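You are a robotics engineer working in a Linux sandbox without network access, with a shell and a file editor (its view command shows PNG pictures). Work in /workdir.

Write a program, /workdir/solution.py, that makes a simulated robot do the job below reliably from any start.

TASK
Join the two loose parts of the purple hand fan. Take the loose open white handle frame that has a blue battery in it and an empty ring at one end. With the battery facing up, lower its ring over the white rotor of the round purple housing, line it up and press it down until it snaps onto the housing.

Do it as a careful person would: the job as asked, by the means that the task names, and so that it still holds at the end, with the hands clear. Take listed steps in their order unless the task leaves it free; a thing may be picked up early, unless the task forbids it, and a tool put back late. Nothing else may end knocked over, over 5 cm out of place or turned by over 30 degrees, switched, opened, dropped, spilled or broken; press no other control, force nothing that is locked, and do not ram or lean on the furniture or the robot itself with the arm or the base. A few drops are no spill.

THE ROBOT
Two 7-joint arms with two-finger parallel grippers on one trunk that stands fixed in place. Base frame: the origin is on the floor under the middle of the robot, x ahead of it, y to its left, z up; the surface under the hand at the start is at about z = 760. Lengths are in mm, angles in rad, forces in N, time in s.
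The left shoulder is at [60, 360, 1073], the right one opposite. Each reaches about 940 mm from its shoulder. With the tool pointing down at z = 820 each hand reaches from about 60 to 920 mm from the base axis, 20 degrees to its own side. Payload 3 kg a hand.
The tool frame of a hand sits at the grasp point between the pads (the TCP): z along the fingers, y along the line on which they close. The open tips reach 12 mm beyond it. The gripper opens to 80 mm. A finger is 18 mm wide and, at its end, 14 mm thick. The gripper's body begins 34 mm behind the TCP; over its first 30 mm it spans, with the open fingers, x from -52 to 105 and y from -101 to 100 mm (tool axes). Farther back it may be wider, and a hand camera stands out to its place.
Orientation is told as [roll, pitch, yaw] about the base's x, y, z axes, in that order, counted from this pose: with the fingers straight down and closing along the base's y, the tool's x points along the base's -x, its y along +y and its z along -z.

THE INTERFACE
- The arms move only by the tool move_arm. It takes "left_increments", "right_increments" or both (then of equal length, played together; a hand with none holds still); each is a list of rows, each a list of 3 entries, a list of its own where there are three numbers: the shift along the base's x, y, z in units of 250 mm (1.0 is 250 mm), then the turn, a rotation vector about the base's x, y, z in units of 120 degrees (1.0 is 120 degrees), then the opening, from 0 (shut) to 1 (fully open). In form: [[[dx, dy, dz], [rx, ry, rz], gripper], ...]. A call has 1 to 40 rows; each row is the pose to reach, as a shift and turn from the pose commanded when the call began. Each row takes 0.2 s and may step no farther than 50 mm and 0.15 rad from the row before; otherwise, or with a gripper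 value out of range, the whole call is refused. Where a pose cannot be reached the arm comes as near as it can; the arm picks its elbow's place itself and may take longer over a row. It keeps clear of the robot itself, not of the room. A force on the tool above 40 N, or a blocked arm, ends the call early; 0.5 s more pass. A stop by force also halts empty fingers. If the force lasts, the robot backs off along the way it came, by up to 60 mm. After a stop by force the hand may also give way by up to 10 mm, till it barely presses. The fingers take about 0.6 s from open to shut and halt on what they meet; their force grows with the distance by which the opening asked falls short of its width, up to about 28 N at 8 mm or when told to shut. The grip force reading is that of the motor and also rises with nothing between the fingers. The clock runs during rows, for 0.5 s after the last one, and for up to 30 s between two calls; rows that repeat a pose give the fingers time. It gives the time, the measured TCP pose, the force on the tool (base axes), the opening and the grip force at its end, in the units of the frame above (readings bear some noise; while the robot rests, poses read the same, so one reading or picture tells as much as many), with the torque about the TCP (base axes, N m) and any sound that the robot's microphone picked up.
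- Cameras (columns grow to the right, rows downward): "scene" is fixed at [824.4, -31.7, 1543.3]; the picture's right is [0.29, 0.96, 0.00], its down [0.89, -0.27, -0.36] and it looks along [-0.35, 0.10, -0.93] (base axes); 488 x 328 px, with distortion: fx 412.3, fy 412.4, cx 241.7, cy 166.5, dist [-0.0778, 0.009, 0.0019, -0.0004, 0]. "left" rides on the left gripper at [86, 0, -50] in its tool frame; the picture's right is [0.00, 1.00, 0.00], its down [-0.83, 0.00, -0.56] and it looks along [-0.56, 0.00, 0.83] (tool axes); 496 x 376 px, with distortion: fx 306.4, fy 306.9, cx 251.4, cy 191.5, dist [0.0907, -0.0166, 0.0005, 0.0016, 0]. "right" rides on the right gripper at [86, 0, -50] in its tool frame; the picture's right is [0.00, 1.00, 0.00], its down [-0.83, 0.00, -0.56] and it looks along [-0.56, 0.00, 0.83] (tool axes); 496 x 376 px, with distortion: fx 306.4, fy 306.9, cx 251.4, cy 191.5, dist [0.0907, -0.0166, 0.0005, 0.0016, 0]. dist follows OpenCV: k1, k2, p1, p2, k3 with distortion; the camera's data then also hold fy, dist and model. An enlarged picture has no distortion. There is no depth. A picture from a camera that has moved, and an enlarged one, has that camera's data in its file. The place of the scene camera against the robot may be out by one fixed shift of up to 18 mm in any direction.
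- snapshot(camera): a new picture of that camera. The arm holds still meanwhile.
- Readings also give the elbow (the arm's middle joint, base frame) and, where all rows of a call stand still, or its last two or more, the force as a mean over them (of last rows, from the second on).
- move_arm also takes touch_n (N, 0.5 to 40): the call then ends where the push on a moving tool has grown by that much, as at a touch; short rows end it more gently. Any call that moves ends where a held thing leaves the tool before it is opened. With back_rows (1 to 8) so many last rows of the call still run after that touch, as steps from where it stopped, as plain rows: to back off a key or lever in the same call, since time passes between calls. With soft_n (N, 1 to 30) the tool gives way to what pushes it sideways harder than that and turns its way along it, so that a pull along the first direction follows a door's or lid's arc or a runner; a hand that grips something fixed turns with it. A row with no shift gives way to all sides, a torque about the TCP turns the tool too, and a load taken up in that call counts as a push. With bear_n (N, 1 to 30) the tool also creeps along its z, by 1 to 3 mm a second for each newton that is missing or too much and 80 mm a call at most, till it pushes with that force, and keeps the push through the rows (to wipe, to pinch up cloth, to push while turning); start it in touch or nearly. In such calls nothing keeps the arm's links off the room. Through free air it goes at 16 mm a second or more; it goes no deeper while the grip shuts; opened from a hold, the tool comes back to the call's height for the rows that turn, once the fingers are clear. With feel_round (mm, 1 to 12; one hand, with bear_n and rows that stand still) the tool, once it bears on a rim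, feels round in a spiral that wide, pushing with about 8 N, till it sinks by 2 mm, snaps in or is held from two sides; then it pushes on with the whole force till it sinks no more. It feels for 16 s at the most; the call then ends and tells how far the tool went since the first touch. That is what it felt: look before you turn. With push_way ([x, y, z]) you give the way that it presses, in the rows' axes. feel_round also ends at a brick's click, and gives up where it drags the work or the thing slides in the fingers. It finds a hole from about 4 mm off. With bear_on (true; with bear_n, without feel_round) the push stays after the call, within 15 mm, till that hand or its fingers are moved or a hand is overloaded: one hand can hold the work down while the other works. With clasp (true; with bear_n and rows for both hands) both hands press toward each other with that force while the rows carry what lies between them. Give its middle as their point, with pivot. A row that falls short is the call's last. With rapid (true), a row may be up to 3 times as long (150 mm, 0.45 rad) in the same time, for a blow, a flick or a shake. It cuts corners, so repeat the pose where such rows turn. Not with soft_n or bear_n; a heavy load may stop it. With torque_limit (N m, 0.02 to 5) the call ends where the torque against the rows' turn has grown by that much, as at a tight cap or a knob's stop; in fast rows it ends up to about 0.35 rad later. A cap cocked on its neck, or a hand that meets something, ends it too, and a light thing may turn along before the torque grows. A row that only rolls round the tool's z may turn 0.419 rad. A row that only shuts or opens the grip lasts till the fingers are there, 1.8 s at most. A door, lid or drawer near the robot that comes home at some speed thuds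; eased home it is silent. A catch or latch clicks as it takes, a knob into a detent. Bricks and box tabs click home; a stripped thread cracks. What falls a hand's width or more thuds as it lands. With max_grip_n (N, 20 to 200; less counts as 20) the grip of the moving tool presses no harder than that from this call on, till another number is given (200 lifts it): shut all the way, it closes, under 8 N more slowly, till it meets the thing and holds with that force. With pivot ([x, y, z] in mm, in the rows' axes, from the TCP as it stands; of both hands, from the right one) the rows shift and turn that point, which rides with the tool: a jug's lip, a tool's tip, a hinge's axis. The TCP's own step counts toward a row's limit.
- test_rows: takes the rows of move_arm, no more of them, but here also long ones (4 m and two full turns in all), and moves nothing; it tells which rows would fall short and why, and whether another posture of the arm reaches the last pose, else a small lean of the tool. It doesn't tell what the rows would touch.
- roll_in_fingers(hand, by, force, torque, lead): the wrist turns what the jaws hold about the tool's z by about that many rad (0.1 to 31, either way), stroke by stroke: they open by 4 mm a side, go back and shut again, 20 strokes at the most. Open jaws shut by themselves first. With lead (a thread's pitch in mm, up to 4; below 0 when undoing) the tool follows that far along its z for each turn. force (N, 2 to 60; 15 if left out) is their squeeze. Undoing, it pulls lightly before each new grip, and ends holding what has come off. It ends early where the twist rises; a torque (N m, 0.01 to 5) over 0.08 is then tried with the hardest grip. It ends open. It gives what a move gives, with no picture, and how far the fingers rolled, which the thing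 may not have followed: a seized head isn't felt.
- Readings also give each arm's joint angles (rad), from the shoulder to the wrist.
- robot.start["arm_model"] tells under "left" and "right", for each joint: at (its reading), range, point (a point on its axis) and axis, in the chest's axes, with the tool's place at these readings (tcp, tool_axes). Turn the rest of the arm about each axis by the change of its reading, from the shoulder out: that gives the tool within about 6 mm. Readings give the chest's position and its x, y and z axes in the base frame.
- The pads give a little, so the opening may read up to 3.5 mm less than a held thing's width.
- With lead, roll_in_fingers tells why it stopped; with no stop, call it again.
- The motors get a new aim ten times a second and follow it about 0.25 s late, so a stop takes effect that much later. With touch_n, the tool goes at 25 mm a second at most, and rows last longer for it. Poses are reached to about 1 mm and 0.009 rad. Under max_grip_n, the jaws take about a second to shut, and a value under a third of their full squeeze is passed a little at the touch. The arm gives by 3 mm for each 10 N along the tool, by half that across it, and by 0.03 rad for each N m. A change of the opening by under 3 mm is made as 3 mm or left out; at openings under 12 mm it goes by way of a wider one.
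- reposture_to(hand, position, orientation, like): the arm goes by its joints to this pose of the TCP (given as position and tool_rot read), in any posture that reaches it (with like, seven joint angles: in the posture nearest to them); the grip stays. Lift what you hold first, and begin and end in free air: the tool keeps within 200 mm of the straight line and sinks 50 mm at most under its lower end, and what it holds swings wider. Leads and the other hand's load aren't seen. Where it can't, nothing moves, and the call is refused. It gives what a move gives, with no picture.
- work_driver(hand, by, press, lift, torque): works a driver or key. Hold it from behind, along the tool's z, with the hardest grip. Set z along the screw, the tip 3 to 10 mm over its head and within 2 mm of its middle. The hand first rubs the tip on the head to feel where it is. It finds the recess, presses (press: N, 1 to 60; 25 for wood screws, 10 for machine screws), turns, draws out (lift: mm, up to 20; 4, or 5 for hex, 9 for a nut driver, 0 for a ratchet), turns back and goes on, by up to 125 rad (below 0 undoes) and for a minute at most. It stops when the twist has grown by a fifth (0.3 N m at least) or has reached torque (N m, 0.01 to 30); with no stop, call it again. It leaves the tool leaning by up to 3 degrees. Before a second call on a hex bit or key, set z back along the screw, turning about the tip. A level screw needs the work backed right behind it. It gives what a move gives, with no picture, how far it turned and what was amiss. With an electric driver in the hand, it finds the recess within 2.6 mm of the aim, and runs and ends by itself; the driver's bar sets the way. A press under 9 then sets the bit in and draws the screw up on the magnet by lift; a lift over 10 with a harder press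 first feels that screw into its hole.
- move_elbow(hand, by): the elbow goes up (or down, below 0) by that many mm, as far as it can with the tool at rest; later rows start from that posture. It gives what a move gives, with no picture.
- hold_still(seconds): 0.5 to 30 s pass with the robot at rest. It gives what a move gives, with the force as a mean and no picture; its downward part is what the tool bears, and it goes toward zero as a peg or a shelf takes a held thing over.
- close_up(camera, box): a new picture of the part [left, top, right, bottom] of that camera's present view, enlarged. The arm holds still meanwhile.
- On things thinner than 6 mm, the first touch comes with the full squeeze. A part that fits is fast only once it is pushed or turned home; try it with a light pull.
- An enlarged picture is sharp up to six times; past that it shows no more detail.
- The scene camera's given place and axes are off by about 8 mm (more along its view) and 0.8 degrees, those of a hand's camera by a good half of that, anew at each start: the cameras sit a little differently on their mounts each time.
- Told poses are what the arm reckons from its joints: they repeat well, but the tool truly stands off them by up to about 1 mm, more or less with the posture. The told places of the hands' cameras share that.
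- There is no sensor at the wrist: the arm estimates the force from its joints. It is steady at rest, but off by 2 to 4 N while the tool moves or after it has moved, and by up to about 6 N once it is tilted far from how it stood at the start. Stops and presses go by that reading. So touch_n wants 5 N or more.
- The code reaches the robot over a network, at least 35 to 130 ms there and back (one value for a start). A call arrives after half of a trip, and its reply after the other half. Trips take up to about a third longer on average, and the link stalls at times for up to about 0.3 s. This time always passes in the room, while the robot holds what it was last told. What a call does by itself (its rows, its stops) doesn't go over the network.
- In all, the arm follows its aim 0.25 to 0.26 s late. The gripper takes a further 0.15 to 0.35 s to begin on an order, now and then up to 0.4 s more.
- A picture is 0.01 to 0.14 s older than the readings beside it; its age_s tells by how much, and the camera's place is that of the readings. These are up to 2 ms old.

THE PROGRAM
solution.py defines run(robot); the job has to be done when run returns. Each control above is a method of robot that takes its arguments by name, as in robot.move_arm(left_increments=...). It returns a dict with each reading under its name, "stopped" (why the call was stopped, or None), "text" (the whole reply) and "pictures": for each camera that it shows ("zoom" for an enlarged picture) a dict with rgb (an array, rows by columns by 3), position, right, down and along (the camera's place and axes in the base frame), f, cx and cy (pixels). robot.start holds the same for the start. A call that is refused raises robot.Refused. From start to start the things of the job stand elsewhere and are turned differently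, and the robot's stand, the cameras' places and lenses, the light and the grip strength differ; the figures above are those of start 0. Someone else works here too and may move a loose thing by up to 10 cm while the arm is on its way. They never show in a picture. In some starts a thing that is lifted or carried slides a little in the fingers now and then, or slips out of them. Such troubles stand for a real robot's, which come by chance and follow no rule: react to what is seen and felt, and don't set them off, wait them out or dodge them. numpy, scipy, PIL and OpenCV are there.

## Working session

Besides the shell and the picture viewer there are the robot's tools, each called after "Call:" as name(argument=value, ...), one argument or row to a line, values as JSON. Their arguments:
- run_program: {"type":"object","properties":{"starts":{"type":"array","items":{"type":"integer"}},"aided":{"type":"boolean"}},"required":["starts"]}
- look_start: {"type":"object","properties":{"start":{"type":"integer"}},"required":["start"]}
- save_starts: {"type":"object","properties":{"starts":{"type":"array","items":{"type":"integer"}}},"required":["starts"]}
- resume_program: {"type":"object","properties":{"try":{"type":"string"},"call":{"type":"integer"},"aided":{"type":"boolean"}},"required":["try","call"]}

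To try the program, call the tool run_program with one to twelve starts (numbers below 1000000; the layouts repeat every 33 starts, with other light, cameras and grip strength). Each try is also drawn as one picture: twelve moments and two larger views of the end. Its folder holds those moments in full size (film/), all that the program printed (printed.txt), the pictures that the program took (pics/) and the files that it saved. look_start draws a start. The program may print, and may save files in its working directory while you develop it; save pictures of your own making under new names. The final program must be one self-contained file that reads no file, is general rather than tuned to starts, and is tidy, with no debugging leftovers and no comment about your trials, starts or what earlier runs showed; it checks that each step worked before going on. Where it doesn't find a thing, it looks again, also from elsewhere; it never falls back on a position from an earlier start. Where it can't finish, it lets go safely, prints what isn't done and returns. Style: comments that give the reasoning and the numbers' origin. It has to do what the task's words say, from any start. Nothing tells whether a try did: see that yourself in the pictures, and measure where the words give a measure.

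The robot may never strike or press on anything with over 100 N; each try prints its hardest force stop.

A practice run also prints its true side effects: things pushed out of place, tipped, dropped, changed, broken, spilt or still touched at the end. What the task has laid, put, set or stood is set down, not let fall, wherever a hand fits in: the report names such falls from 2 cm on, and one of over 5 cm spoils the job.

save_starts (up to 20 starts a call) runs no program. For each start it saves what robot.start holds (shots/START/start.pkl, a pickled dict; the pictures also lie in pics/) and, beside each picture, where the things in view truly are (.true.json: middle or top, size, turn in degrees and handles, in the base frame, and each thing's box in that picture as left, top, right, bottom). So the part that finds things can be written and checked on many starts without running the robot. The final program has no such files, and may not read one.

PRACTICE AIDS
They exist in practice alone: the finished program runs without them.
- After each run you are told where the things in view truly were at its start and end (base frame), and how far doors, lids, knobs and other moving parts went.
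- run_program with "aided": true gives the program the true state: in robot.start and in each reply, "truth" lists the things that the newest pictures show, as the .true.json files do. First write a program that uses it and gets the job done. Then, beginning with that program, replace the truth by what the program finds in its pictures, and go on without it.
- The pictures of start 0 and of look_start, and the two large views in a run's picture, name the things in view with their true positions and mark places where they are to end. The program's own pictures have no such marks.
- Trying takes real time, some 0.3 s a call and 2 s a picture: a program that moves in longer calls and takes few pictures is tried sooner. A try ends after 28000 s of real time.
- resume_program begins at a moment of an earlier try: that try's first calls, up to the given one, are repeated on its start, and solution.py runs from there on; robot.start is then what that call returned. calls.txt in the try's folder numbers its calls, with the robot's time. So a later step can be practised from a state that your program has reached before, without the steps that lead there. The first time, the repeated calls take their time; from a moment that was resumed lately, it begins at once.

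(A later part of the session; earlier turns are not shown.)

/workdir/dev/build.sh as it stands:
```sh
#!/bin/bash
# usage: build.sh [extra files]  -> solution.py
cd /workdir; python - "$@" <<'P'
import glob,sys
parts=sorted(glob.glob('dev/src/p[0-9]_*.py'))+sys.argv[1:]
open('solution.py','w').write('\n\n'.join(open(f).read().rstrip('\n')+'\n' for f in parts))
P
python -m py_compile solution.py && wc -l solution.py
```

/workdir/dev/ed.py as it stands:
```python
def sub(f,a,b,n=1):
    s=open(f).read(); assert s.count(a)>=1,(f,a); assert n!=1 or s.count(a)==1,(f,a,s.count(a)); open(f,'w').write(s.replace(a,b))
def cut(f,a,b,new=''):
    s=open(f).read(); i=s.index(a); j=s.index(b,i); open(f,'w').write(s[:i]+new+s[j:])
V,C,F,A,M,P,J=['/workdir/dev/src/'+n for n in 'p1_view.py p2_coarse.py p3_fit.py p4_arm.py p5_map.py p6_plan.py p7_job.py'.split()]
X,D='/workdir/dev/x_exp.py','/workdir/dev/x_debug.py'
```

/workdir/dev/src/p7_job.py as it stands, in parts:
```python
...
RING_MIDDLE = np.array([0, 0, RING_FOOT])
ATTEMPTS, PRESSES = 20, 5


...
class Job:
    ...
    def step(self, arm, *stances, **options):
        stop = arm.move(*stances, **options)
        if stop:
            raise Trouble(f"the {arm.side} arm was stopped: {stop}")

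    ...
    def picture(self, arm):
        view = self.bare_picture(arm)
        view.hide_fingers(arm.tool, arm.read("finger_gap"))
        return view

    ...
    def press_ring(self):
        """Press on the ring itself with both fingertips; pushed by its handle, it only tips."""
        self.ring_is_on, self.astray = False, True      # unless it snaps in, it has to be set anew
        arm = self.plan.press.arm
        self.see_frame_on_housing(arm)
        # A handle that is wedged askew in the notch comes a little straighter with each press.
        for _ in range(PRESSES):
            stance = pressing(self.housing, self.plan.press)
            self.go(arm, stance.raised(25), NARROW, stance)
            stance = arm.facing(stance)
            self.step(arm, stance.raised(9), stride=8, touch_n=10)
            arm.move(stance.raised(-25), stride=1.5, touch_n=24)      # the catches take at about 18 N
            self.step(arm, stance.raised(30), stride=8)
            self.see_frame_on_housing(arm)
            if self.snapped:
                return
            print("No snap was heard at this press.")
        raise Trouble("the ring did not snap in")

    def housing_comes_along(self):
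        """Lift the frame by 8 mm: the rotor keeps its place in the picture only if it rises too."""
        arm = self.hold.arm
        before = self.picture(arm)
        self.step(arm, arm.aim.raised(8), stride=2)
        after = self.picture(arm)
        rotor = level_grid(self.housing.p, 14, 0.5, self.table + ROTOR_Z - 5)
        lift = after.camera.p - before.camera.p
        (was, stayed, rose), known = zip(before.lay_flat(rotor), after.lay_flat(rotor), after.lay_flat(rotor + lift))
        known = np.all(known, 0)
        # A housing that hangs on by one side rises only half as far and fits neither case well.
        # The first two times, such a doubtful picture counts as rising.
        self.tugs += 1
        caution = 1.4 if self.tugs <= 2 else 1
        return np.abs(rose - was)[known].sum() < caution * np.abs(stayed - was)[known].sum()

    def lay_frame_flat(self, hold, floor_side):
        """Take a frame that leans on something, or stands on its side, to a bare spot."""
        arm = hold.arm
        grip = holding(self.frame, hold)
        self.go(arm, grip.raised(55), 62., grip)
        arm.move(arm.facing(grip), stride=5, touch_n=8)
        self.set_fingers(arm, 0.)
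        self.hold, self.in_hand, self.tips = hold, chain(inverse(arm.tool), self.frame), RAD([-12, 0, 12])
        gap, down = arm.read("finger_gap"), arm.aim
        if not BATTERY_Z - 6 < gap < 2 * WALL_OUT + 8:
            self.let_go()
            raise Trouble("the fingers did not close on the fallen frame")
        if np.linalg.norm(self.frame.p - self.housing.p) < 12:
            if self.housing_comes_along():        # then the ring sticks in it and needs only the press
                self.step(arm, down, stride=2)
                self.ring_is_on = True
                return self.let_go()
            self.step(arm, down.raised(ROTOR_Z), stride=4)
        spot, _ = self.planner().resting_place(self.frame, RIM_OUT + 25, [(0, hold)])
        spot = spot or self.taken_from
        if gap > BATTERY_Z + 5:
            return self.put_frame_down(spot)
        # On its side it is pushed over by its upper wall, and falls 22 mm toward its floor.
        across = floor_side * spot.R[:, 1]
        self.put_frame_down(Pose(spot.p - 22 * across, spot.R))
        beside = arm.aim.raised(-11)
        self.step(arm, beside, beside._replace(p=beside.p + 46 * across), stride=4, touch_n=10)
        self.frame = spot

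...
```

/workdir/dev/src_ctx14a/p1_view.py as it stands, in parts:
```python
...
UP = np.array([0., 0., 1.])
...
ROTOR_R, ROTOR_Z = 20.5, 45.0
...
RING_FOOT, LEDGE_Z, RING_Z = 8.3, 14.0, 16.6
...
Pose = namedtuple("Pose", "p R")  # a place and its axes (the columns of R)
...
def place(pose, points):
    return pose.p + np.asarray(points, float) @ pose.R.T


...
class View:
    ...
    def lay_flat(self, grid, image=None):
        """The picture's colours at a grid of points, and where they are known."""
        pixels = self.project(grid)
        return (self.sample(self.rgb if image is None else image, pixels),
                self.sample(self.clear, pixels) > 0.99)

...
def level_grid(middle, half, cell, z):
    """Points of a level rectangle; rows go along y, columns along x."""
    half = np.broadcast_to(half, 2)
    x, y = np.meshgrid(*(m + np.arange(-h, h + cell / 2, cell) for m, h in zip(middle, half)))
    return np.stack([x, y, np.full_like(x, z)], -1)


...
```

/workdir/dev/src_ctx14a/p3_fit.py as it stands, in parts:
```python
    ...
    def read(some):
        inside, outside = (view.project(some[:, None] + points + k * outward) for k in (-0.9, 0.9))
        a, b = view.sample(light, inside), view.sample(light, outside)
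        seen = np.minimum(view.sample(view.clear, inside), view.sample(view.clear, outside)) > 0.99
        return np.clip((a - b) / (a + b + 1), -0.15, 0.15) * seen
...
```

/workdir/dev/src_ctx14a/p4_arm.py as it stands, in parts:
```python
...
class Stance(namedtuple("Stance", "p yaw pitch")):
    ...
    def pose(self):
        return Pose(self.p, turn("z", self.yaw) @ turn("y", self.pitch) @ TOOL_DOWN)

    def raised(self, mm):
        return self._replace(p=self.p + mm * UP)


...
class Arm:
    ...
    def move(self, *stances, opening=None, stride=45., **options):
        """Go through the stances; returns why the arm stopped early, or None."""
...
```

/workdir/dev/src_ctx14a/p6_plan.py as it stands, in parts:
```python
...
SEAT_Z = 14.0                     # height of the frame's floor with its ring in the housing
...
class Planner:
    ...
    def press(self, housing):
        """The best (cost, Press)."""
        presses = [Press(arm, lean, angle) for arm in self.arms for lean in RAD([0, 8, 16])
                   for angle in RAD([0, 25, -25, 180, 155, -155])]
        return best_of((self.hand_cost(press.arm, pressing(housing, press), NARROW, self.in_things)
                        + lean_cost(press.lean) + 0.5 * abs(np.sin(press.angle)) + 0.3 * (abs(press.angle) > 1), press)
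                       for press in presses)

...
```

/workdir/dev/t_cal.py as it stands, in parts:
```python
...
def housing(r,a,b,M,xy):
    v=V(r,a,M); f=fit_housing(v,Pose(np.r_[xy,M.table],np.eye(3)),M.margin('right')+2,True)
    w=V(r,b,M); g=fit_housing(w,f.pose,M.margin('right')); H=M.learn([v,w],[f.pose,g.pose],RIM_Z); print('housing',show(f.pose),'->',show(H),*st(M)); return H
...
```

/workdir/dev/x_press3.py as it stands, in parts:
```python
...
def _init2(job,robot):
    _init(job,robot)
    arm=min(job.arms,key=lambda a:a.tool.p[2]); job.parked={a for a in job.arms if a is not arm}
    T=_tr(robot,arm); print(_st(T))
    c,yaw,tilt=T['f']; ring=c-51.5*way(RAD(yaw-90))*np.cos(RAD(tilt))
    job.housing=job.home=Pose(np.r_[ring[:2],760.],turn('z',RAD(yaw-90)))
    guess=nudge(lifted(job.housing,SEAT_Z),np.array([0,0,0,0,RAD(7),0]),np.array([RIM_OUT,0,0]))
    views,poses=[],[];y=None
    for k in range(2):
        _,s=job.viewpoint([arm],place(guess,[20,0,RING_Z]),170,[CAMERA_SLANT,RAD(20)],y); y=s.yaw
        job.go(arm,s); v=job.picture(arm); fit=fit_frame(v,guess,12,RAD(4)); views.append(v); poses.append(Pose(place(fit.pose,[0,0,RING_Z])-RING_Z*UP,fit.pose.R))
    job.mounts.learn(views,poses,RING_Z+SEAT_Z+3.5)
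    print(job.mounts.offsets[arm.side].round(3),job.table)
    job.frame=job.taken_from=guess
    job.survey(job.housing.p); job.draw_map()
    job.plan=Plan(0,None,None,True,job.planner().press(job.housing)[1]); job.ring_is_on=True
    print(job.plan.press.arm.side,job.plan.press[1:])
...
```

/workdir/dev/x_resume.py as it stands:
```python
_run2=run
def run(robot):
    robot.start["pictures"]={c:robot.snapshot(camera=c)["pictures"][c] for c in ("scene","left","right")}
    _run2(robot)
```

```bash
cd /workdir && grep -v "fit_\|COOLER" runs/092_start255/log.txt | cut -c1-210 | sed -n 8,90p
```

```text
     move r 3 [ 765.06 -287.55 1070.95] [-90.    34.14] err [ 0.14 -1.15  0.25] F [1.5, 0.0, -1.3] gap 80.1 q3 0.148 q7 1.379    motor[809.0, -285.0, 773.0]/-127.0/0 handl[766.0, -258.0, 782.0]/-122.0/8
press_ring t 220.5 cpu 20
see_frame_on_housing t 220.5 cpu 20
     move r 20 [ 768.8  -272.94  963.59] [43.88  0.  ] err [-0.2  -0.66  0.21] F [1.2, 0.8, -0.3] gap 80.1 q3 0.356 q7 -0.517    motor[809.0, -285.0, 773.0]/-127.0/0 handl[766.0, -258.0, 782.0]/-122.0/8
     move r 16 [ 771.71 -261.57  880.09] [148.  20.] err [-0.01 -1.13  0.11] F [0.7, -0.9, 0.8] gap 80.1 q3 0.442 q7 -1.878    motor[809.0, -285.0, 773.0]/-127.0/0 handl[766.0, -258.0, 782.0]/-122.0/8
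     move r 5 [ 806.32 -282.49  828.17] [148.25   0.  ] err [-0.32 -0.51  0.43] F [-1.3, -0.4, 0.3] gap 46.0 q3 0.548 q7 -2.239    motor[809.0, -285.0, 773.0]/-127.0/0 handl[766.0, -258.0, 782.0]/-122.0/8
     move r 3 [ 806.32 -282.49  812.17] [148.25   0.  ] err [-0.12 -0.31  0.73] F [0.1, -1.4, -0.1] gap 46.0 q3 0.538 q7 -2.238    motor[809.0, -285.0, 773.0]/-127.0/0 handl[766.0, -258.0, 782.0]/-122.0/8
     move r 20 [ 806.32 -282.49  782.6 ] [148.25   0.  ] err [ 1.48 -0.31 21.9 ] F [-1.7, -1.0, 3.3] gap 46.0 q3 0.527 q7 -2.236 stopped in row 17 (right hand): the force on the tool changed by as much as was a
     move r 5 [ 806.32 -282.49  833.17] [148.25   0.  ] err [-1.02 -0.01 -0.97] F [1.1, -0.1, -0.6] gap 46.0 q3 0.541 q7 -2.241    motor[810.0, -285.0, 773.0]/-126.0/0 handl[768.0, -257.0, 781.0]/-123.0/8
see_frame_on_housing t 241.0 cpu 20
     move r 5 [ 768.68 -259.19  880.66] [148.25  20.  ] err [-0.48 -0.01  0.34] F [0.4, -2.3, 1.1] gap 80.1 q3 0.417 q7 -1.871    motor[810.0, -285.0, 773.0]/-126.0/0 handl[768.0, -257.0, 781.0]/-123.0/8
     move r 20 [ 788.19 -293.84  875.4 ] [3.14 0.  ] err [-0.29  0.24 -0.2 ] F [0.7, 2.5, 0.8] gap 80.1 q3 0.12 q7 0.094    motor[810.0, -285.0, 773.0]/-126.0/0 handl[768.0, -257.0, 781.0]/-123.0/8
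     move r 13 [ 798.69 -312.5   872.57] [-75.    34.14] err [ 0.11 -0.8  -0.07] F [0.9, -0.6, -0.1] gap 80.1 q3 0.126 q7 1.07    motor[810.0, -285.0, 773.0]/-126.0/0
     move r 20 [ 805.79 -296.    871.33] [61.72  0.  ] err [-0.29 -0.   -0.33] F [1.0, -0.3, 0.4] gap 46.0 q3 0.309 q7 -0.86    motor[810.0, -285.0, 773.0]/-126.0/0
     move r 14 [ 810.2  -285.74  828.17] [146.71   0.  ] err [-0.3   0.14 -0.77] F [1.0, -0.6, 0.2] gap 46.0 q3 0.51 q7 -2.229    motor[810.0, -285.0, 773.0]/-126.0/0 handl[768.0, -257.0, 781.0]/-123.0/8
     move r 3 [ 810.2  -285.74  812.17] [146.71   0.  ] err [-0.1   0.24  0.33] F [-0.8, 0.6, 0.0] gap 46.0 q3 0.501 q7 -2.227    motor[810.0, -285.0, 773.0]/-126.0/0 handl[768.0, -257.0, 781.0]/-123.0/8
     move r 20 [ 810.2  -285.74  782.6 ] [146.71   0.  ] err [ 1.    0.04 22.6 ] F [0.2, 0.5, 3.0] gap 46.2 q3 0.489 q7 -2.222 stopped in row 16 (right hand): the force on the tool changed by as much as was ask
     move r 5 [ 810.2  -285.74  833.17] [146.71   0.  ] err [-1.2  -0.26 -1.57] F [1.4, -0.3, -0.9] gap 46.0 q3 0.515 q7 -2.244    motor[810.0, -285.0, 773.0]/-126.0/0 handl[768.0, -257.0, 781.0]/-124.0/8
see_frame_on_housing t 267.4 cpu 23
     move r 5 [ 773.2  -261.44  880.66] [146.71  20.  ] err [-0.1   0.04  1.14] F [-0.1, -1.0, 0.2] gap 80.1 q3 0.377 q7 -1.868    motor[810.0, -285.0, 773.0]/-126.0/0 handl[768.0, -257.0, 781.0]/-124.0/8
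     move r 5 [ 809.95 -282.02  828.17] [147.55   0.  ] err [-0.55 -0.58 -0.17] F [0.5, -0.8, -0.1] gap 46.0 q3 0.494 q7 -2.243    motor[810.0, -285.0, 773.0]/-126.0/0 handl[768.0, -257.0, 781.0]/-124.0/8
     move r 3 [ 809.95 -282.02  812.17] [147.55   0.  ] err [-0.25 -0.08  0.23] F [1.3, 0.0, -0.3] gap 46.0 q3 0.483 q7 -2.239    motor[810.0, -285.0, 773.0]/-126.0/0 handl[768.0, -257.0, 781.0]/-124.0/8
     move r 20 [ 809.95 -282.02  782.6 ] [147.55   0.  ] err [ 1.25  0.12 22.2 ] F [-1.2, 1.2, 4.2] gap 46.0 q3 0.473 q7 -2.232 stopped in row 16 (right hand): the force on the tool changed by as much as was as
     move r 5 [ 809.95 -282.02  833.17] [147.55   0.  ] err [-1.75 -0.38 -0.77] F [-0.3, -0.8, -0.8] gap 46.0 q3 0.503 q7 -2.26    motor[811.0, -285.0, 773.0]/-126.0/0 handl[769.0, -257.0, 781.0]/-124.0/8
see_frame_on_housing t 277.7 cpu 23
     move r 5 [ 772.59 -258.26  880.66] [147.55  20.  ] err [ 0.31  0.66 -0.26] F [1.7, -0.7, 0.8] gap 80.1 q3 0.361 q7 -1.883    motor[811.0, -285.0, 773.0]/-126.0/0 handl[769.0, -257.0, 781.0]/-124.0/8
     move r 20 [ 792.01 -293.07  875.4 ] [2.89 0.  ] err [-0.11  0.17  0.2 ] F [-0.7, 0.7, -0.3] gap 80.1 q3 0.077 q7 0.075    motor[811.0, -285.0, 773.0]/-126.0/0 handl[769.0, -257.0, 781.0]/-124.0/8
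     move r 13 [ 802.46 -311.81  872.57] [-75.    34.14] err [0.14 0.21 0.13] F [-0.2, 0.1, -1.1] gap 80.1 q3 0.094 q7 1.063    motor[811.0, -285.0, 773.0]/-126.0/0
     move r 20 [ 807.99 -295.59  871.33] [61.21  0.  ] err [0.71 0.59 0.57] F [0.8, -0.1, -0.2] gap 46.0 q3 0.234 q7 -0.888    motor[811.0, -285.0, 773.0]/-126.0/0
     move r 14 [ 811.42 -285.52  828.17] [145.87   0.  ] err [-0.42  0.32 -0.47] F [0.3, -0.6, -0.5] gap 46.0 q3 0.449 q7 -2.246    motor[811.0, -285.0, 773.0]/-126.0/0 handl[769.0, -257.0, 781.0]/-124.0/8
     move r 3 [ 811.42 -285.52  812.17] [145.87   0.  ] err [-0.02  0.22 -0.07] F [0.7, -0.4, 0.2] gap 46.0 q3 0.44 q7 -2.244    motor[811.0, -285.0, 773.0]/-126.0/0 handl[769.0, -257.0, 781.0]/-124.0/8
     move r 20 [ 811.42 -285.52  782.6 ] [145.87   0.  ] err [ 1.68  0.52 22.1 ] F [-1.9, -0.7, 4.8] gap 46.2 q3 0.429 q7 -2.241 stopped in row 17 (right hand): the force on the tool changed by as much as was a
     move r 5 [ 811.42 -285.52  833.17] [145.87   0.  ] err [-1.02 -0.38 -1.37] F [1.2, 0.5, -0.8] gap 46.0 q3 0.454 q7 -2.251    motor[812.0, -285.0, 773.0]/-126.0/0 handl[770.0, -256.0, 781.0]/-124.0/8
see_frame_on_housing t 304.0 cpu 25
     move r 5 [ 774.78 -260.68  880.66] [145.87  20.  ] err [-0.68  0.48  0.04] F [-0.1, -1.4, 0.5] gap 80.1 q3 0.305 q7 -1.876    motor[812.0, -285.0, 773.0]/-126.0/0 handl[770.0, -256.0, 781.0]/-124.0/8
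     move r 20 [ 793.96 -295.84  875.4 ] [2.31 0.  ] err [-0.86  0.24  0.5 ] F [-0.6, -0.3, -0.3] gap 80.1 q3 0.033 q7 0.066    motor[812.0, -285.0, 773.0]/-126.0/0
     move r 13 [ 804.29 -314.77  872.57] [-75.    34.14] err [-0.49 -0.03  0.53] F [0.4, 0.0, -0.5] gap 80.1 q3 0.058 q7 1.061    motor[812.0, -285.0, 773.0]/-126.0/0
     move r 20 [ 809.09 -296.87  871.33] [61.22  0.  ] err [-0.19 -0.23  0.07] F [0.7, -0.8, -1.3] gap 46.0 q3 0.201 q7 -0.897    motor[812.0, -285.0, 773.0]/-126.0/0
     move r 14 [ 812.07 -285.75  828.17] [145.9   0. ] err [-0.47 -0.05  0.03] F [-0.4, -0.3, -0.6] gap 46.0 q3 0.424 q7 -2.257    motor[812.0, -285.0, 773.0]/-126.0/0 handl[770.0, -256.0, 781.0]/-124.0/8
     move r 3 [ 812.07 -285.75  812.17] [145.9   0. ] err [-0.37 -0.25  0.23] F [0.5, -0.4, 0.2] gap 46.0 q3 0.415 q7 -2.255    motor[812.0, -285.0, 773.0]/-126.0/0 handl[770.0, -256.0, 781.0]/-124.0/8
     move r 20 [ 812.07 -285.75  782.6 ] [145.9   0. ] err [ 1.13  0.35 21.1 ] F [0.3, 0.5, 2.3] gap 46.0 q3 0.407 q7 -2.251 stopped in row 16 (right hand): the force on the tool changed by as much as was asked
     move r 5 [ 812.07 -285.75  833.17] [145.9   0. ] err [-1.67  0.45 -0.47] F [-0.2, -1.2, 1.3] gap 46.0 q3 0.424 q7 -2.257    motor[812.0, -285.0, 773.0]/-126.0/0 handl[770.0, -256.0, 781.0]/-124.0/8
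see_frame_on_housing t 330.5 cpu 27
     move r 5 [ 775.41 -260.94  880.66] [145.9  20. ] err [ 0.39 -0.56  1.14] F [0.8, -2.5, 0.4] gap 80.1 q3 0.278 q7 -1.901    motor[812.0, -285.0, 773.0]/-126.0/0 handl[770.0, -256.0, 781.0]/-124.0/8
     move r 20 [ 794.6  -296.08  875.4 ] [2.32 0.  ] err [ 0.5  -0.92  0.1 ] F [-0.6, -1.0, -1.4] gap 80.1 q3 0.007 q7 0.049    motor[812.0, -285.0, 773.0]/-126.0/0
     move r 13 [ 804.93 -315.01  872.57] [-75.    34.14] err [ 0.07 -0.29  0.43] F [0.3, -1.1, 0.4] gap 80.1 q3 0.04 q7 1.049    motor[812.0, -285.0, 773.0]/-126.0/0
clear_hands t 340.3 cpu 29
recover_frame t 340.3 cpu 29
survey t 340.3 cpu 29
     move r 7 [ 753.49 -279.78 1070.95] [-75.    34.14] err [ 0.21 -0.22  0.85] F [0.2, -0.9, -0.7] gap 80.1 q3 0.047 q7 1.175    motor[812.0, -285.0, 773.0]/-126.0/0 handl[770.0, -256.0, 781.0]/-124.0/8
     move r 3 [ 716.22 -326.8  1070.95] [-75.    34.14] err [ 0.08 -0.5   0.85] F [0.2, 0.6, 0.2] gap 80.1 q3 0.023 q7 1.077    motor[812.0, -285.0, 773.0]/-126.0/0 handl[770.0, -256.0, 781.0]/-124.0/8
     move r 3 [ 706.47 -242.51 1070.95] [-75.    34.14] err [ 0.23 -0.29  0.45] F [-1.0, -0.2, -0.8] gap 80.1 q3 0.066 q7 1.168    motor[812.0, -285.0, 773.0]/-126.0/0 handl[770.0, -256.0, 781.0]/-124.0/8
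   battery (array([ 810.27, -287.04,  760.57,    0.  ,    0.  ,  145.01]), -1)
     move r 5 [ 750.97 -279.37  921.94] [-75.    34.14] err [ 0.23 -0.73 -0.24] F [0.4, 0.0, -2.3] gap 80.1 q3 0.054 q7 1.03    motor[812.0, -285.0, 773.0]/-126.0/0 handl[770.0, -256.0, 781.0]/-124.0/8
   battery (array([ 811.2 , -286.59,  760.57,    0.  ,    0.  ,  145.3 ]), -1)
lay_frame_flat t 348.2 cpu 33
     move r 20 [ 746.45 -254.66  890.26] [61.25  0.  ] err [-0.25 -0.14 -0.16] F [0.1, -0.3, -1.7] gap 62.0 q3 0.246 q7 -0.81    motor[812.0, -285.0, 773.0]/-126.0/0 handl[770.0, -256.0, 781.0]/-124.0/8
     move r 14 [ 743.64 -239.31  832.89] [145.94  14.  ] err [ 0.06 -0.39  0.41] F [1.5, -1.1, 0.3] gap 62.0 q3 0.335 q7 -1.883    motor[812.0, -285.0, 773.0]/-126.0/0 handl[770.0, -256.0, 781.0]/-124.0/8
     move r 12 [ 743.64 -239.31  777.89] [145.94  14.  ] err [ 0.46 -0.99  0.41] F [0.2, -1.5, 1.8] gap 62.0 q3 0.284 q7 -1.838    motor[812.0, -285.0, 773.0]/-126.0/0 handl[770.0, -256.0, 781.0]/-124.0/8
     move r 5 [ 743.64 -239.31  777.89] [145.94  14.  ] err [ 0.46 -0.99  0.41] F [0.1, -1.5, 2.1] gap 33.2 q3 0.284 q7 -1.838    motor[812.0, -285.0, 773.0]/-126.0/0 handl[770.0, -257.0, 781.0]/-124.0/8
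     move r 5 [ 743.64 -239.31  785.89] [145.94  14.  ] err [ 0.26 -0.89  0.11] F [-1.4, -0.9, -2.2] gap 33.2 q3 0.291 q7 -1.845   ('ring-h', array([-1.1 ,  0.57,  7.7 , -0.  ,  0.  , -0.01])) motor[812.0, -285
  ALONG True
     move r 5 [ 743.64 -239.31  777.89] [145.94  14.  ] err [-0.14 -0.39  1.01] F [1.1, -1.7, -0.3] gap 33.2 q3 0.284 q7 -1.836   ('ring-h', array([-0.49,  0.38,  0.6 , -0.  ,  0.  , -0.01])) motor[811.0, -285.
let_go t 367.7 cpu 33
     move r 5 [ 743.64 -239.31  777.89] [145.94  14.  ] err [-0.14 -0.49  1.01] F [1.3, -1.7, 0.3] gap 46.2 q3 0.284 q7 -1.836    motor[811.0, -285.0, 773.0]/-126.0/0 handl[769.0, -257.0, 781.0]/-124.0/8
     move r 6 [ 743.64 -239.31  812.89] [145.94  14.  ] err [ 0.46 -0.49  0.41] F [1.1, 0.4, 0.4] gap 46.2 q3 0.316 q7 -1.866    motor[811.0, -285.0, 773.0]/-126.0/0 handl[769.0, -257.0, 781.0]/-124.0/8
press_ring t 371.4 cpu 33
see_frame_on_housing t 371.4 cpu 33
     move r 4 [ 775.76 -260.38  880.66] [145.95  20.  ] err [-0.06 -0.92  0.64] F [0.7, -2.1, -0.3] gap 80.1 q3 0.305 q7 -1.888    motor[811.0, -285.0, 773.0]/-126.0/0 handl[769.0, -257.0, 781.0]/-124.0/8
     move r 5 [ 811.41 -281.38  828.17] [148.08   0.  ] err [-0.21 -0.52 -0.07] F [1.3, 0.2, -0.8] gap 46.0 q3 0.443 q7 -2.286    motor[811.0, -285.0, 773.0]/-126.0/0 handl[769.0, -257.0, 781.0]/-124.0/8
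     move r 3 [ 811.41 -281.38  812.17] [148.08   0.  ] err [ 0.49 -0.82  0.83] F [1.5, -0.3, -0.3] gap 46.0 q3 0.435 q7 -2.285    motor[811.0, -285.0, 773.0]/-126.0/0 handl[769.0, -257.0, 781.0]/-124.0/8
     move r 20 [ 811.41 -281.38  782.6 ] [148.08   0.  ] err [ 0.89 -0.52 19.7 ] F [0.4, -0.4, 2.8] gap 46.0 q3 0.428 q7 -2.285 stopped in row 18 (right hand): the force on the tool changed by as much as was as
     move r 5 [ 811.41 -281.38  833.17] [148.08   0.  ] err [-0.61 -0.22 -0.97] F [-0.2, -0.2, 0.3] gap 46.0 q3 0.442 q7 -2.286    motor[810.0, -284.0, 776.0]/-126.0/7 handl[767.0, -255.0, 781.0]/-124.0/7
see_frame_on_housing t 382.0 cpu 33
     move r 5 [ 773.84 -257.98  880.66] [148.08  20.  ] err [-0.34  0.48 -0.06] F [0.6, -1.0, -0.3] gap 80.1 q3 0.3 q7 -1.916    motor[810.0, -284.0, 776.0]/-126.0/7 handl[767.0, -255.0, 781.0]/-124.0/7
clear_hands t 383.6 cpu 34
     move r 20 [ 634.29 -463.49 1010.15] [29.02  0.  ] err [-0.09  0.19  0.35] F [-0.6, 0.1, -1.0] gap 80.1 q3 0.15 q7 -0.658    motor[810.0, -284.0, 776.0]/-126.0/7
     move r 8 [ 576.83 -548.11 1030.57] [-20.   0.] err [-0.73  0.41 -0.27] F [0.5, -0.9, 1.4] gap 80.1 q3 0.028 q7 0.003    motor[810.0, -284.0, 776.0]/-126.0/7
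end t 390.7 cpu 34
```

View /workdir/runs/092_start255/film.png

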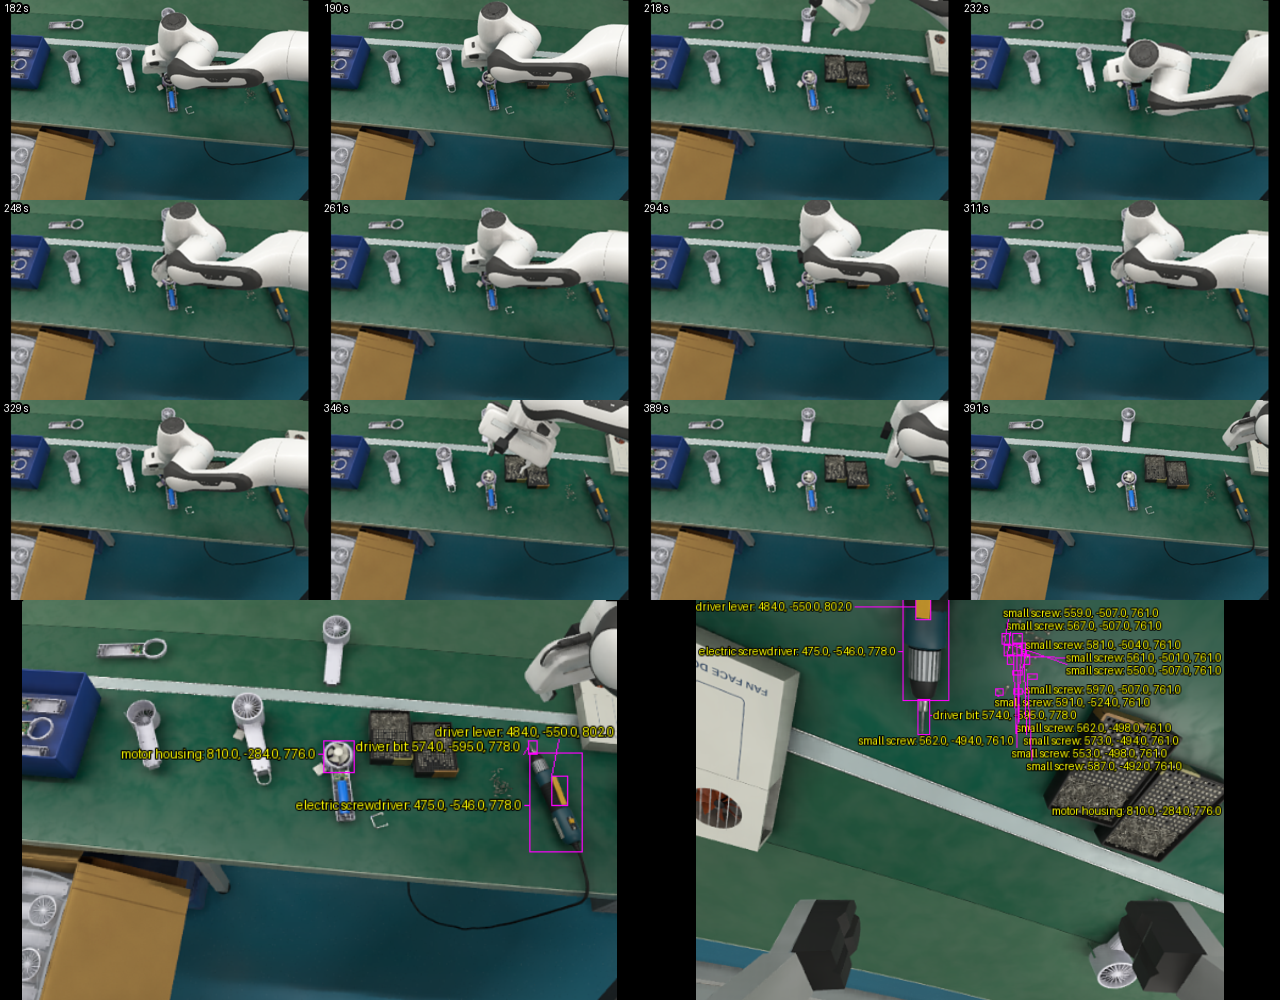

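```bash
cd /workdir && python - <<'E'
exec(open('dev/ed.py').read())
sub(J,'ATTEMPTS, PRESSES = 20, 5\n','ATTEMPTS, PRESSES = 20, 3\n')
sub('dev/x_press3.py','Pose(place(fit.pose,[0,0,RING_Z])-RING_Z*UP,fit.pose.R)','Pose(place(fit.pose,[0,0,RING_Z])-(RING_Z+SEAT_Z+3.5)*UP,fit.pose.R)')
E
dev/build.sh dev/x_debug.py dev/x_press3.py dev/x_resume.py
```

```text
1843 solution.py
```

Call:
resume_program(
  try="078_start245",
  call=80,
  aided=true,
)

```text
start 245: the program ran to its end; ended at 232 s after 28 calls; force stops 0; side effects: none; picture: runs/093_start245/film.png
truly, at the start (base frame, mm): motor housing middle [853.0, -266.0, 773.0], turned -25.0 degrees; small screw middle [515.0, -414.0, 761.0], turned 16.0 degrees; square hanging loop middle [629.0, -226.0, 761.0], turned 159.0 degrees; small screw middle [521.0, -438.0, 761.0], turned 36.0 degrees; battery cell middle [768.0, 38.0, 772.0], turned -135.0 degrees; small screw middle [505.0, -445.0, 761.0], turned -159.0 degrees; small screw middle [529.0, -442.0, 761.0], turned -109.0 degrees; small screw middle [525.0, -444.0, 761.0], turned -123.0 degrees; small screw middle [518.0, -451.0, 761.0], turned -118.0 degrees; small screw middle [523.0, -453.0, 761.0], turned 50.0 degrees; small screw middle [530.0, -451.0, 761.0], turned 71.0 degrees; small screw middle [504.0, -459.0, 761.0], turned 36.0 degrees; small screw middle [536.0, -452.0, 761.0], turned 28.0 degrees; small screw middle [527.0, -458.0, 761.0], turned -23.0 degrees; small screw middle [518.0, -462.0, 761.0], turned 115.0 degrees; small screw middle [537.0, -458.0, 761.0], turned 142.0 degrees
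truly, at the end (base frame, mm): motor housing middle [856.0, -250.0, 776.0], turned -2.0 degrees; driver bit middle [539.0, -559.0, 778.0], turned to 0.0 degrees (shut 0.0, open 360.0); small screw middle [556.0, -489.0, 761.0], turned -149.0 degrees; small screw middle [556.0, -482.0, 761.0], turned 141.0 degrees; small screw middle [562.0, -472.0, 761.0], turned -124.0 degrees; small screw middle [554.0, -468.0, 761.0], turned 91.0 degrees; small screw middle [545.0, -469.0, 761.0], turned 81.0 degrees; small screw middle [538.0, -464.0, 761.0], turned -6.0 degrees; small screw middle [552.0, -456.0, 761.0], turned -94.0 degrees; small screw middle [544.0, -457.0, 761.0], turned -67.0 degrees; electric screwdriver middle [440.0, -510.0, 778.0], turned -116.0 degrees; screw tray middle [670.0, -408.0, 773.0], turned -129.0 degrees; air speed tester middle [492.0, -786.0, 778.0], turned -135.0 degrees; vane wheel middle [560.0, -800.0, 783.0], turned to 0.0 degrees (shut 0.0, open 360.0); screw tray middle [745.0, -360.0, 773.0], turned -131.0 degrees; rear shell middle [734.0, 622.0, 663.0], turned 135.0 degrees
truly, parts that move: fan rotor turns from 0 (shut) to 360 (open) degrees: 1.1 at the start, 1.1 to 1.1 on the way, 1.1 at the end; fan rotor turns from 0 (shut) to 360 (open) degrees: -0 at the start, -0 to -0 on the way, -0 at the end; fan rotor turns from 0 (shut) to 360 (open) degrees: -10.1 at the start, -10.5 to -10.1 on the way, -10.3 at the end; fan rotor turns from 0 (shut) to 360 (open) degrees: -10.1 at the start, -10.1 to -10.1 on the way, -10.1 at the end; fan button slides from 0 (shut) to 1 (open) mm: -0 at the start, -0 to -0 on the way, -0 at the end; driver bit turns from 0 (shut) to 360 (open) degrees: 0 at the start, 0 to 0 on the way,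 0 at the end; vane wheel turns from 0 (shut) to 360 (open) degrees: 0 at the start, 0 to 0 on the way, 0 at the end
h[854, -249, 773]/-2/1 f[851, -301, 780]/-4/7 p[816, -266, 762]/-81/0
[-0.08 -0.26  2.61 -0.   -0.   -0.  ] 760.0862671647889
right (np.float64(0.2792526803190927), np.float64(-0.4363323129985824))
  seen [ 854.3 -250.1  760.1] -4.6 h[854, -249, 773]/-2/1 f[851, -301, 780]/-4/7 p[816, -266, 762]/-81/0
  seen [ 855.8 -251.4  760.1] -5.5 h[856, -250, 776]/-2/7 f[851, -302, 781]/-5/7 p[817, -266, 762]/-79/2
The frame is snapped onto the housing.
```

Call:
resume_program(
  try="078_start252",
  call=116,
  aided=true,
)

```text
start 252: the program ran to its end; ended at 424 s after 111 calls; force stops 0; side effects: none; picture: runs/094_start252/film.png
truly, at the start (base frame, mm): motor housing middle [817.0, -214.0, 773.0], turned -113.0 degrees; small screw middle [515.0, -414.0, 761.0], turned 16.0 degrees; small screw middle [521.0, -438.0, 761.0], turned 36.0 degrees; small screw middle [529.0, -442.0, 761.0], turned -109.0 degrees; small screw middle [525.0, -444.0, 761.0], turned -123.0 degrees; small screw middle [505.0, -445.0, 761.0], turned -159.0 degrees; small screw middle [530.0, -451.0, 761.0], turned 71.0 degrees; small screw middle [536.0, -452.0, 761.0], turned 28.0 degrees; small screw middle [518.0, -451.0, 761.0], turned -118.0 degrees; small screw middle [523.0, -453.0, 761.0], turned 50.0 degrees; small screw middle [537.0, -458.0, 761.0], turned 142.0 degrees; small screw middle [527.0, -458.0, 761.0], turned -23.0 degrees; small screw middle [544.0, -457.0, 761.0], turned -67.0 degrees; small screw middle [504.0, -459.0, 761.0], turned 36.0 degrees; small screw middle [518.0, -462.0, 761.0], turned 115.0 degrees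; small screw middle [527.0, -463.0, 761.0], turned 150.0 degrees
truly, at the end (base frame, mm): motor housing middle [817.0, -225.0, 776.0], turned -129.0 degrees; driver bit middle [539.0, -559.0, 778.0], turned to 0.0 degrees (shut 0.0, open 360.0); small screw middle [556.0, -489.0, 761.0], turned -149.0 degrees; small screw middle [556.0, -482.0, 761.0], turned 141.0 degrees; small screw middle [562.0, -472.0, 761.0], turned -124.0 degrees; small screw middle [554.0, -468.0, 761.0], turned 91.0 degrees; small screw middle [545.0, -469.0, 761.0], turned 81.0 degrees; small screw middle [538.0, -464.0, 761.0], turned -6.0 degrees; small screw middle [552.0, -456.0, 761.0], turned -94.0 degrees; small screw middle [544.0, -457.0, 761.0], turned -67.0 degrees; electric screwdriver middle [440.0, -510.0, 778.0], turned -116.0 degrees; screw tray middle [670.0, -408.0, 773.0], turned -129.0 degrees; air speed tester middle [492.0, -786.0, 778.0], turned -135.0 degrees; vane wheel middle [560.0, -800.0, 783.0], turned to 0.0 degrees (shut 0.0, open 360.0); screw tray middle [745.0, -360.0, 773.0], turned -131.0 degrees; rear shell middle [734.0, 622.0, 663.0], turned 135.0 degrees
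truly, parts that move: fan rotor turns from 0 (shut) to 360 (open) degrees: 0 at the start, 0 to 0 on the way, 0 at the end; fan rotor turns from 0 (shut) to 360 (open) degrees: -0 at the start, -0 to -0 on the way, -0 at the end; driver bit turns from 0 (shut) to 360 (open) degrees: 0 at the start, 0 to 0 on the way, 0 at the end; driver lever turns from 0 (shut) to 7 (open) degrees: -0 at the start, -0 to -0 on the way, -0 at the end; fan rotor turns from 0 (shut) to 360 (open) degrees: 0 at the start, -10.5 to 0 on the way, -10.5 at the end; long carton flap turns from 0 (shut) to 180 (open) degrees: 215.6 at the start, 215.6 to 215.6 on the way, 215.6 at the end; fan rotor turns from 0 (shut) to 360 (open) degrees: -5.5 at the start, -5.5 to -5.5 on the way, -5.5 at the end; fan rotor turns from 0 (shut) to 360 (open) degrees: -5.5 at the start, -6.3 to -5.5 on the way, -6.3 at the end
h[813, -225, 773]/-130/0 f[769, -194, 783]/-125/9 p[818, -183, 762]/-157/0
[-2.38 -2.1  11.28  0.   -0.   -0.  ] 760.3722500670074
right (np.float64(0.0), np.float64(0.0))
  seen [ 809.7 -223.4  760.4] 235.0 h[813, -225, 773]/-130/0 f[769, -194, 783]/-125/9 p[818, -183, 762]/-157/0
  seen [ 810.3 -223.1  760.4] 234.4 h[814, -225, 773]/-130/0 f[770, -194, 783]/-126/9 p[818, -183, 762]/-157/0
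No snap was heard at this press.
  seen [ 811.  -222.9  760.4] 233.7 h[814, -224, 773]/-129/0 f[770, -193, 782]/-126/9 p[818, -182, 762]/-158/0
No snap was heard at this press.
  seen [ 811.4 -222.5  760.4] 233.8 h[815, -224, 773]/-128/0 f[771, -193, 782]/-126/9 p[818, -182, 762]/-158/0
No snap was heard at this press.
Trouble: the ring did not snap in.
  seen [ 813.8 -223.   760.4] 231.3 h[815, -224, 773]/-129/0 f[774, -191, 780]/-129/7 p[818, -182, 762]/-159/0
  seen [ 816.  -224.   760.4] 230.7 h[817, -225, 776]/-129/7 f[776, -192, 781]/-129/7 p[818, -183, 762]/-160/3
The frame is snapped onto the housing.
```

Call:
resume_program(
  try="079_start255",
  call=98,
  aided=true,
)

```text
start 255: the program ran to its end; ended at 714 s after 383 calls; force stops 0; side effects: plug was pushed out of place; housing was pushed out of place; cooler was pushed out of place; motor lead was pushed out of place; cooler lead was pushed out of place; picture: runs/095_start255/film.png
truly, at the start (base frame, mm): motor housing middle [805.0, -283.0, 773.0], turned -124.0 degrees; small screw middle [541.0, -480.0, 761.0], turned -159.0 degrees; driver lever middle [484.0, -550.0, 802.0], turned to -0.0 degrees (shut 0.0, open 7.0); small screw middle [539.0, -494.0, 761.0], turned 36.0 degrees; small screw middle [553.0, -498.0, 761.0], turned 115.0 degrees; small screw middle [562.0, -498.0, 761.0], turned 150.0 degrees; small screw middle [550.0, -507.0, 761.0], turned -162.0 degrees; small screw middle [559.0, -507.0, 761.0], turned 126.0 degrees; electric screwdriver middle [475.0, -546.0, 778.0], turned -116.0 degrees; square hanging loop middle [664.0, -262.0, 761.0], turned 159.0 degrees; screw tray middle [705.0, -443.0, 773.0], turned -129.0 degrees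; driver bit middle [574.0, -595.0, 778.0], turned to 0.0 degrees (shut 0.0, open 360.0); motor plug middle [745.0, -271.0, 763.0], turned -136.0 degrees; screw tray middle [780.0, -396.0, 773.0], turned -131.0 degrees; motor lead middle [767.0, -266.0, 775.0]; fan rotor middle [805.0, -283.0, 793.0], turned to 0.0 degrees (shut 0.0, open 360.0)
truly, at the end (base frame, mm): motor housing middle [799.0, -170.0, 777.0], turned -88.0 degrees; driver lever middle [484.0, -550.0, 802.0], turned to -0.0 degrees (shut 0.0, open 7.0); driver bit middle [574.0, -595.0, 778.0], turned to 0.0 degrees (shut 0.0, open 360.0); small screw middle [591.0, -524.0, 761.0], turned -149.0 degrees; small screw middle [567.0, -507.0, 761.0], turned -166.0 degrees; small screw middle [559.0, -507.0, 761.0], turned 126.0 degrees; small screw middle [590.0, -503.0, 761.0], turned 91.0 degrees; electric screwdriver middle [475.0, -546.0, 778.0], turned -116.0 degrees; small screw middle [574.0, -499.0, 761.0], turned -6.0 degrees; small screw middle [561.0, -501.0, 761.0], turned -26.0 degrees; small screw middle [550.0, -507.0, 761.0], turned -162.0 degrees; small screw middle [562.0, -498.0, 761.0], turned 150.0 degrees; small screw middle [579.0, -493.0, 761.0], turned -67.0 degrees; small screw middle [573.0, -494.0, 761.0], turned 142.0 degrees; small screw middle [562.0, -494.0, 761.0], turned -23.0 degrees; small screw middle [587.0, -492.0, 761.0], turned -94.0 degrees
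truly, parts that move: driver lever turns from 0 (shut) to 7 (open) degrees: -0 at the start, -0 to -0 on the way, -0 at the end; driver bit turns from 0 (shut) to 360 (open) degrees: 0 at the start, 0 to 0 on the way, 0 at the end; fan rotor turns from 0 (shut) to 360 (open) degrees: 0 at the start, -0.3 to 85.4 on the way, -0 at the end; fan button slides from 0 (shut) to 1 (open) mm: -0 at the start, -0 to -0 on the way, -0 at the end; fan rotor turns from 0 (shut) to 360 (open) degrees: 1.4 at the start, 1.4 to 1.4 on the way, 1.4 at the end; fan rotor turns from 0 (shut) to 360 (open) degrees: -0 at the start, -0 to -0 on the way, -0 at the end; fan rotor turns from 0 (shut) to 360 (open) degrees: 0 at the start, -0.2 to 0 on the way, -0.1 at the end; fan rotor turns from 0 (shut) to 360 (open) degrees: 2.4 at the start, 2.4 to 2.4 on the way, 2.4 at the end
h[809, -285, 773]/-127/0 p[818, -245, 768]/-175/43 f[766, -258, 782]/-122/8
[-7.1   3.2   0.53 -0.   -0.   -0.  ] 760.0139633402083
right (np.float64(0.0), np.float64(0.0))
  seen [ 809.9 -284.5  760. ] 238.2 h[809, -285, 773]/-127/0 f[766, -258, 782]/-122/8 p[818, -245, 768]/-175/43
  seen [ 810.3 -285.8  760. ] 236.0 h[810, -285, 773]/-126/0 f[768, -257, 781]/-124/8 p[819, -245, 768]/-172/41
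No snap was heard at this press.
  seen [ 810.8 -285.4  760. ] 235.5 h[810, -285, 773]/-126/0 f[768, -257, 781]/-124/8 p[819, -245, 768]/-171/40
No snap was heard at this press.
  seen [ 812.7 -284.6  760. ] 235.8 h[812, -285, 773]/-125/0 f[770, -256, 781]/-124/8 p[818, -242, 762]/179/0
No snap was heard at this press.
Trouble: the ring did not snap in.
Trouble: the purple housing was not found.
Trouble: the purple housing was not found.
Trouble: the purple housing was not found.
Trouble: the purple housing was not found.
Not done: the frame is not snapped onto the housing.
```

```bash
cd /workdir; grep -v "fit_" runs/095_start255/log.txt | cut -c1-260 | awk '/^lay_frame_flat/{p=1} p{print; n++} n>24{exit}'; ls runs/095_start255/pics | head -40
```

```text
lay_frame_flat t 267.7 cpu 23
     move r 5 [ 744.23 -238.1   832.33] [145.93  14.  ] err [ 0.67 -0.2  -0.43] F [0.2, -2.3, -0.3] gap 62.0 q3 0.433 q7 -1.833    motor[812.0, -285.0, 773.0]/-125.0/0 handl[770.0, -256.0, 781.0]/-124.0/8
     move r 12 [ 744.23 -238.1   777.33] [145.93  14.  ] err [ 0.67 -0.1  -0.53] F [0.4, -1.2, -0.8] gap 62.0 q3 0.375 q7 -1.784    motor[812.0, -285.0, 773.0]/-125.0/0 handl[770.0, -256.0, 781.0]/-124.0/8
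   COOLER ('motor plug', (762.0, -272.0, 765.0), -152.0, 47)
     move r 5 [ 744.23 -238.1   777.33] [145.93  14.  ] err [ 0.67 -0.2  -0.53] F [0.5, -1.5, -0.6] gap 33.2 q3 0.375 q7 -1.784    motor[812.0, -285.0, 773.0]/-125.0/0 handl[771.0, -256.0, 781.0]/-124.0/8
   COOLER ('cooling plate', (818.0, -243.0, 762.0), 178.0, 0)
     move r 5 [ 744.23 -238.1   785.33] [145.93  14.  ] err [ 0.47 -0.   -0.23] F [1.5, -1.0, 0.6] gap 33.2 q3 0.384 q7 -1.791   ('ring-h', array([-0.99, -0.19,  8.3 , -0.  ,  0.  ,  0.09])) motor[812.0, -285.0, 773.0]/-124.0/0 handl[770.0, -256.0, 782.0]/-125
  ALONG False
   COOLER ('cooling plate', (807.0, -250.0, 777.0), 167.0, 86)
     move r 11 [ 744.23 -238.1   822.33] [145.93  14.  ] err [ 0.27 -0.4   0.07] F [1.2, 0.4, -1.6] gap 33.2 q3 0.419 q7 -1.826   ('ring-h', array([-1.01,  0.26, 45.43, -0.  , -0.11,  0.09])) motor[806.0, -283.0, 795.0]/-119.0/35 handl[770.0, -256.0, 819.0]/-1
  REST (array([ 799.81, -188.36,  760.01,    0.  ,    0.  ,  175.93]), 'right', 14, 84)
put_frame_down t 282.0 cpu 23
carry t 282.0 cpu 23
     move r 12 [ 716.02 -182.39  805.13] [175.93  14.  ] err [ 0.68 -0.21 -0.23] F [-0.7, -0.7, -0.4] gap 33.2 q3 0.504 q7 -2.208    motor[795.0, -192.0, 782.0]/-100.0/21 handl[748.0, -185.0, 802.0]/-95.0/8
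     move r 11 [ 716.02 -182.39  776.33] [175.93  14.  ] err [0.68 0.59 8.67] F [-1.5, -0.8, -0.8] gap 33.2 q3 0.469 q7 -2.176 stopped in row 11 (right hand): the force on the tool changed by as much as was asked; the commanded pose now lies on the row's line,
let_go t 288.9 cpu 24
     move r 5 [ 716.7 -181.8  785. ] [175.78  14.5 ] err [ 0.8 -0.3  0.2] F [-0.2, 0.6, -1.8] gap 46.2 q3 0.469 q7 -2.18    motor[799.0, -190.0, 773.0]/-95.0/0 handl[748.0, -184.0, 782.0]/-95.0/8
     move r 6 [ 716.7 -181.8  820. ] [175.78  14.5 ] err [ 0.3 -0.1 -0.4] F [0.2, -2.6, 0.6] gap 46.2 q3 0.517 q7 -2.215    motor[799.0, -190.0, 773.0]/-95.0/0 handl[748.0, -184.0, 782.0]/-95.0/8
survey t 292.5 cpu 24
     move r 9 [ 672.38 -171.09 1070.39] [165.    34.14] err [-0.08  0.29  0.01] F [0.8, -0.7, -0.4] gap 80.1 q3 0.618 q7 -1.969    motor[799.0, -190.0, 773.0]/-95.0/0 handl[748.0, -184.0, 782.0]/-95.0/8
     move r 3 [ 644.34 -224.14 1070.39] [165.    34.14] err [ 0.06  0.14 -0.09] F [-0.9, -1.5, -1.1] gap 80.1 q3 0.579 q7 -2.11    motor[799.0, -190.0, 773.0]/-95.0/0 handl[748.0, -184.0, 782.0]/-95.0/8
     move r 3 [ 619.33 -143.06 1070.39] [165.    34.14] err [ 0.27  0.26 -0.69] F [1.2, -2.9, 0.1] gap 80.1 q3 0.656 q7 -1.92    motor[799.0, -190.0, 773.0]/-95.0/0 handl[748.0, -184.0, 782.0]/-95.0/8
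   battery (array([ 799.32, -189.74,  760.01,    0.  ,    0.  ,  174.51]), 1)
     move r 6 [ 672.07 -170.35  921.38] [165.    34.14] err [ 1.03 -0.35 -1.48] F [-0.1, -1.5, 0.2] gap 80.1 q3 0.524 q7 -1.496    motor[799.0, -190.0, 773.0]/-95.0/0 handl[748.0, -184.0, 782.0]/-95.0/8
   battery (array([ 798.81, -190.91,  760.01,    0.  ,    0.  ,  173.66]), 1)
121_scene.json
121_scene.png
122_left.json
122_left.png
123_right.json
123_right.png
124_right.json
124_right.png
126_right.json
126_right.png
130_right.json
130_right.png
133_right.json
133_right.png
135_right.json
135_right.png
137_right.json
137_right.png
141_right.json
141_right.png
142_right.json
142_right.png
148_right.json
148_right.png
149_right.json
149_right.png
156_right.json
156_right.png
157_right.json
157_right.png
164_right.json
164_right.png
165_right.json
165_right.png
167_right.json
167_right.png
169_right.json
169_right.png
171_right.json
171_right.png
```

```bash
cd /workdir && python - <<'E'
exec(open('dev/ed.py').read())
cut(J,'    def housing_comes_along(self):','    def lay_frame_flat(','''    def housing_comes_along(self):
        """Lift the frame bit by bit: the rotor keeps its place in the picture only if it rises too."""
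        arm = self.hold.arm
        rotor = level_grid(self.housing.p, 14, 0.5, self.table + ROTOR_Z - 5)
        # A housing that hangs on by one side rises half as far and fits neither case well. Such a
        # picture counts as rising at first, and less so each time that pressing has not helped.
        caution = 1.2 - 0.1 * self.tugs
        self.tugs += 1
        after = self.picture(arm)
        for _ in range(3):                        # a whole lift may be lost to a slide in the fingers
            self.step(arm, arm.aim.raised(8), stride=2)
            before, after = after, self.picture(arm)
            risen = rotor + after.camera.p - before.camera.p
            (was, stayed, rose), known = zip(before.lay_flat(rotor), after.lay_flat(rotor), after.lay_flat(risen))
            known = np.all(known, 0)
            if np.abs(rose - was)[known].sum() < caution * np.abs(stayed - was)[known].sum():
                return True
        return False

''')
sub(J,'''                self.step(arm, down, stride=2)
                self.ring_is_on = True
''','''                arm.move(down, stride=2, touch_n=8)
                self.ring_is_on = True
''')
sub(J,'''        # A handle that is wedged askew in the notch comes a little straighter with each press.
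''','''        # The first touch may jolt the light parts askew; each press works them a little straighter.
''')
E
dev/build.sh dev/x_debug.py dev/x_press3.py dev/x_resume.py
```

```text
1846 solution.py
```

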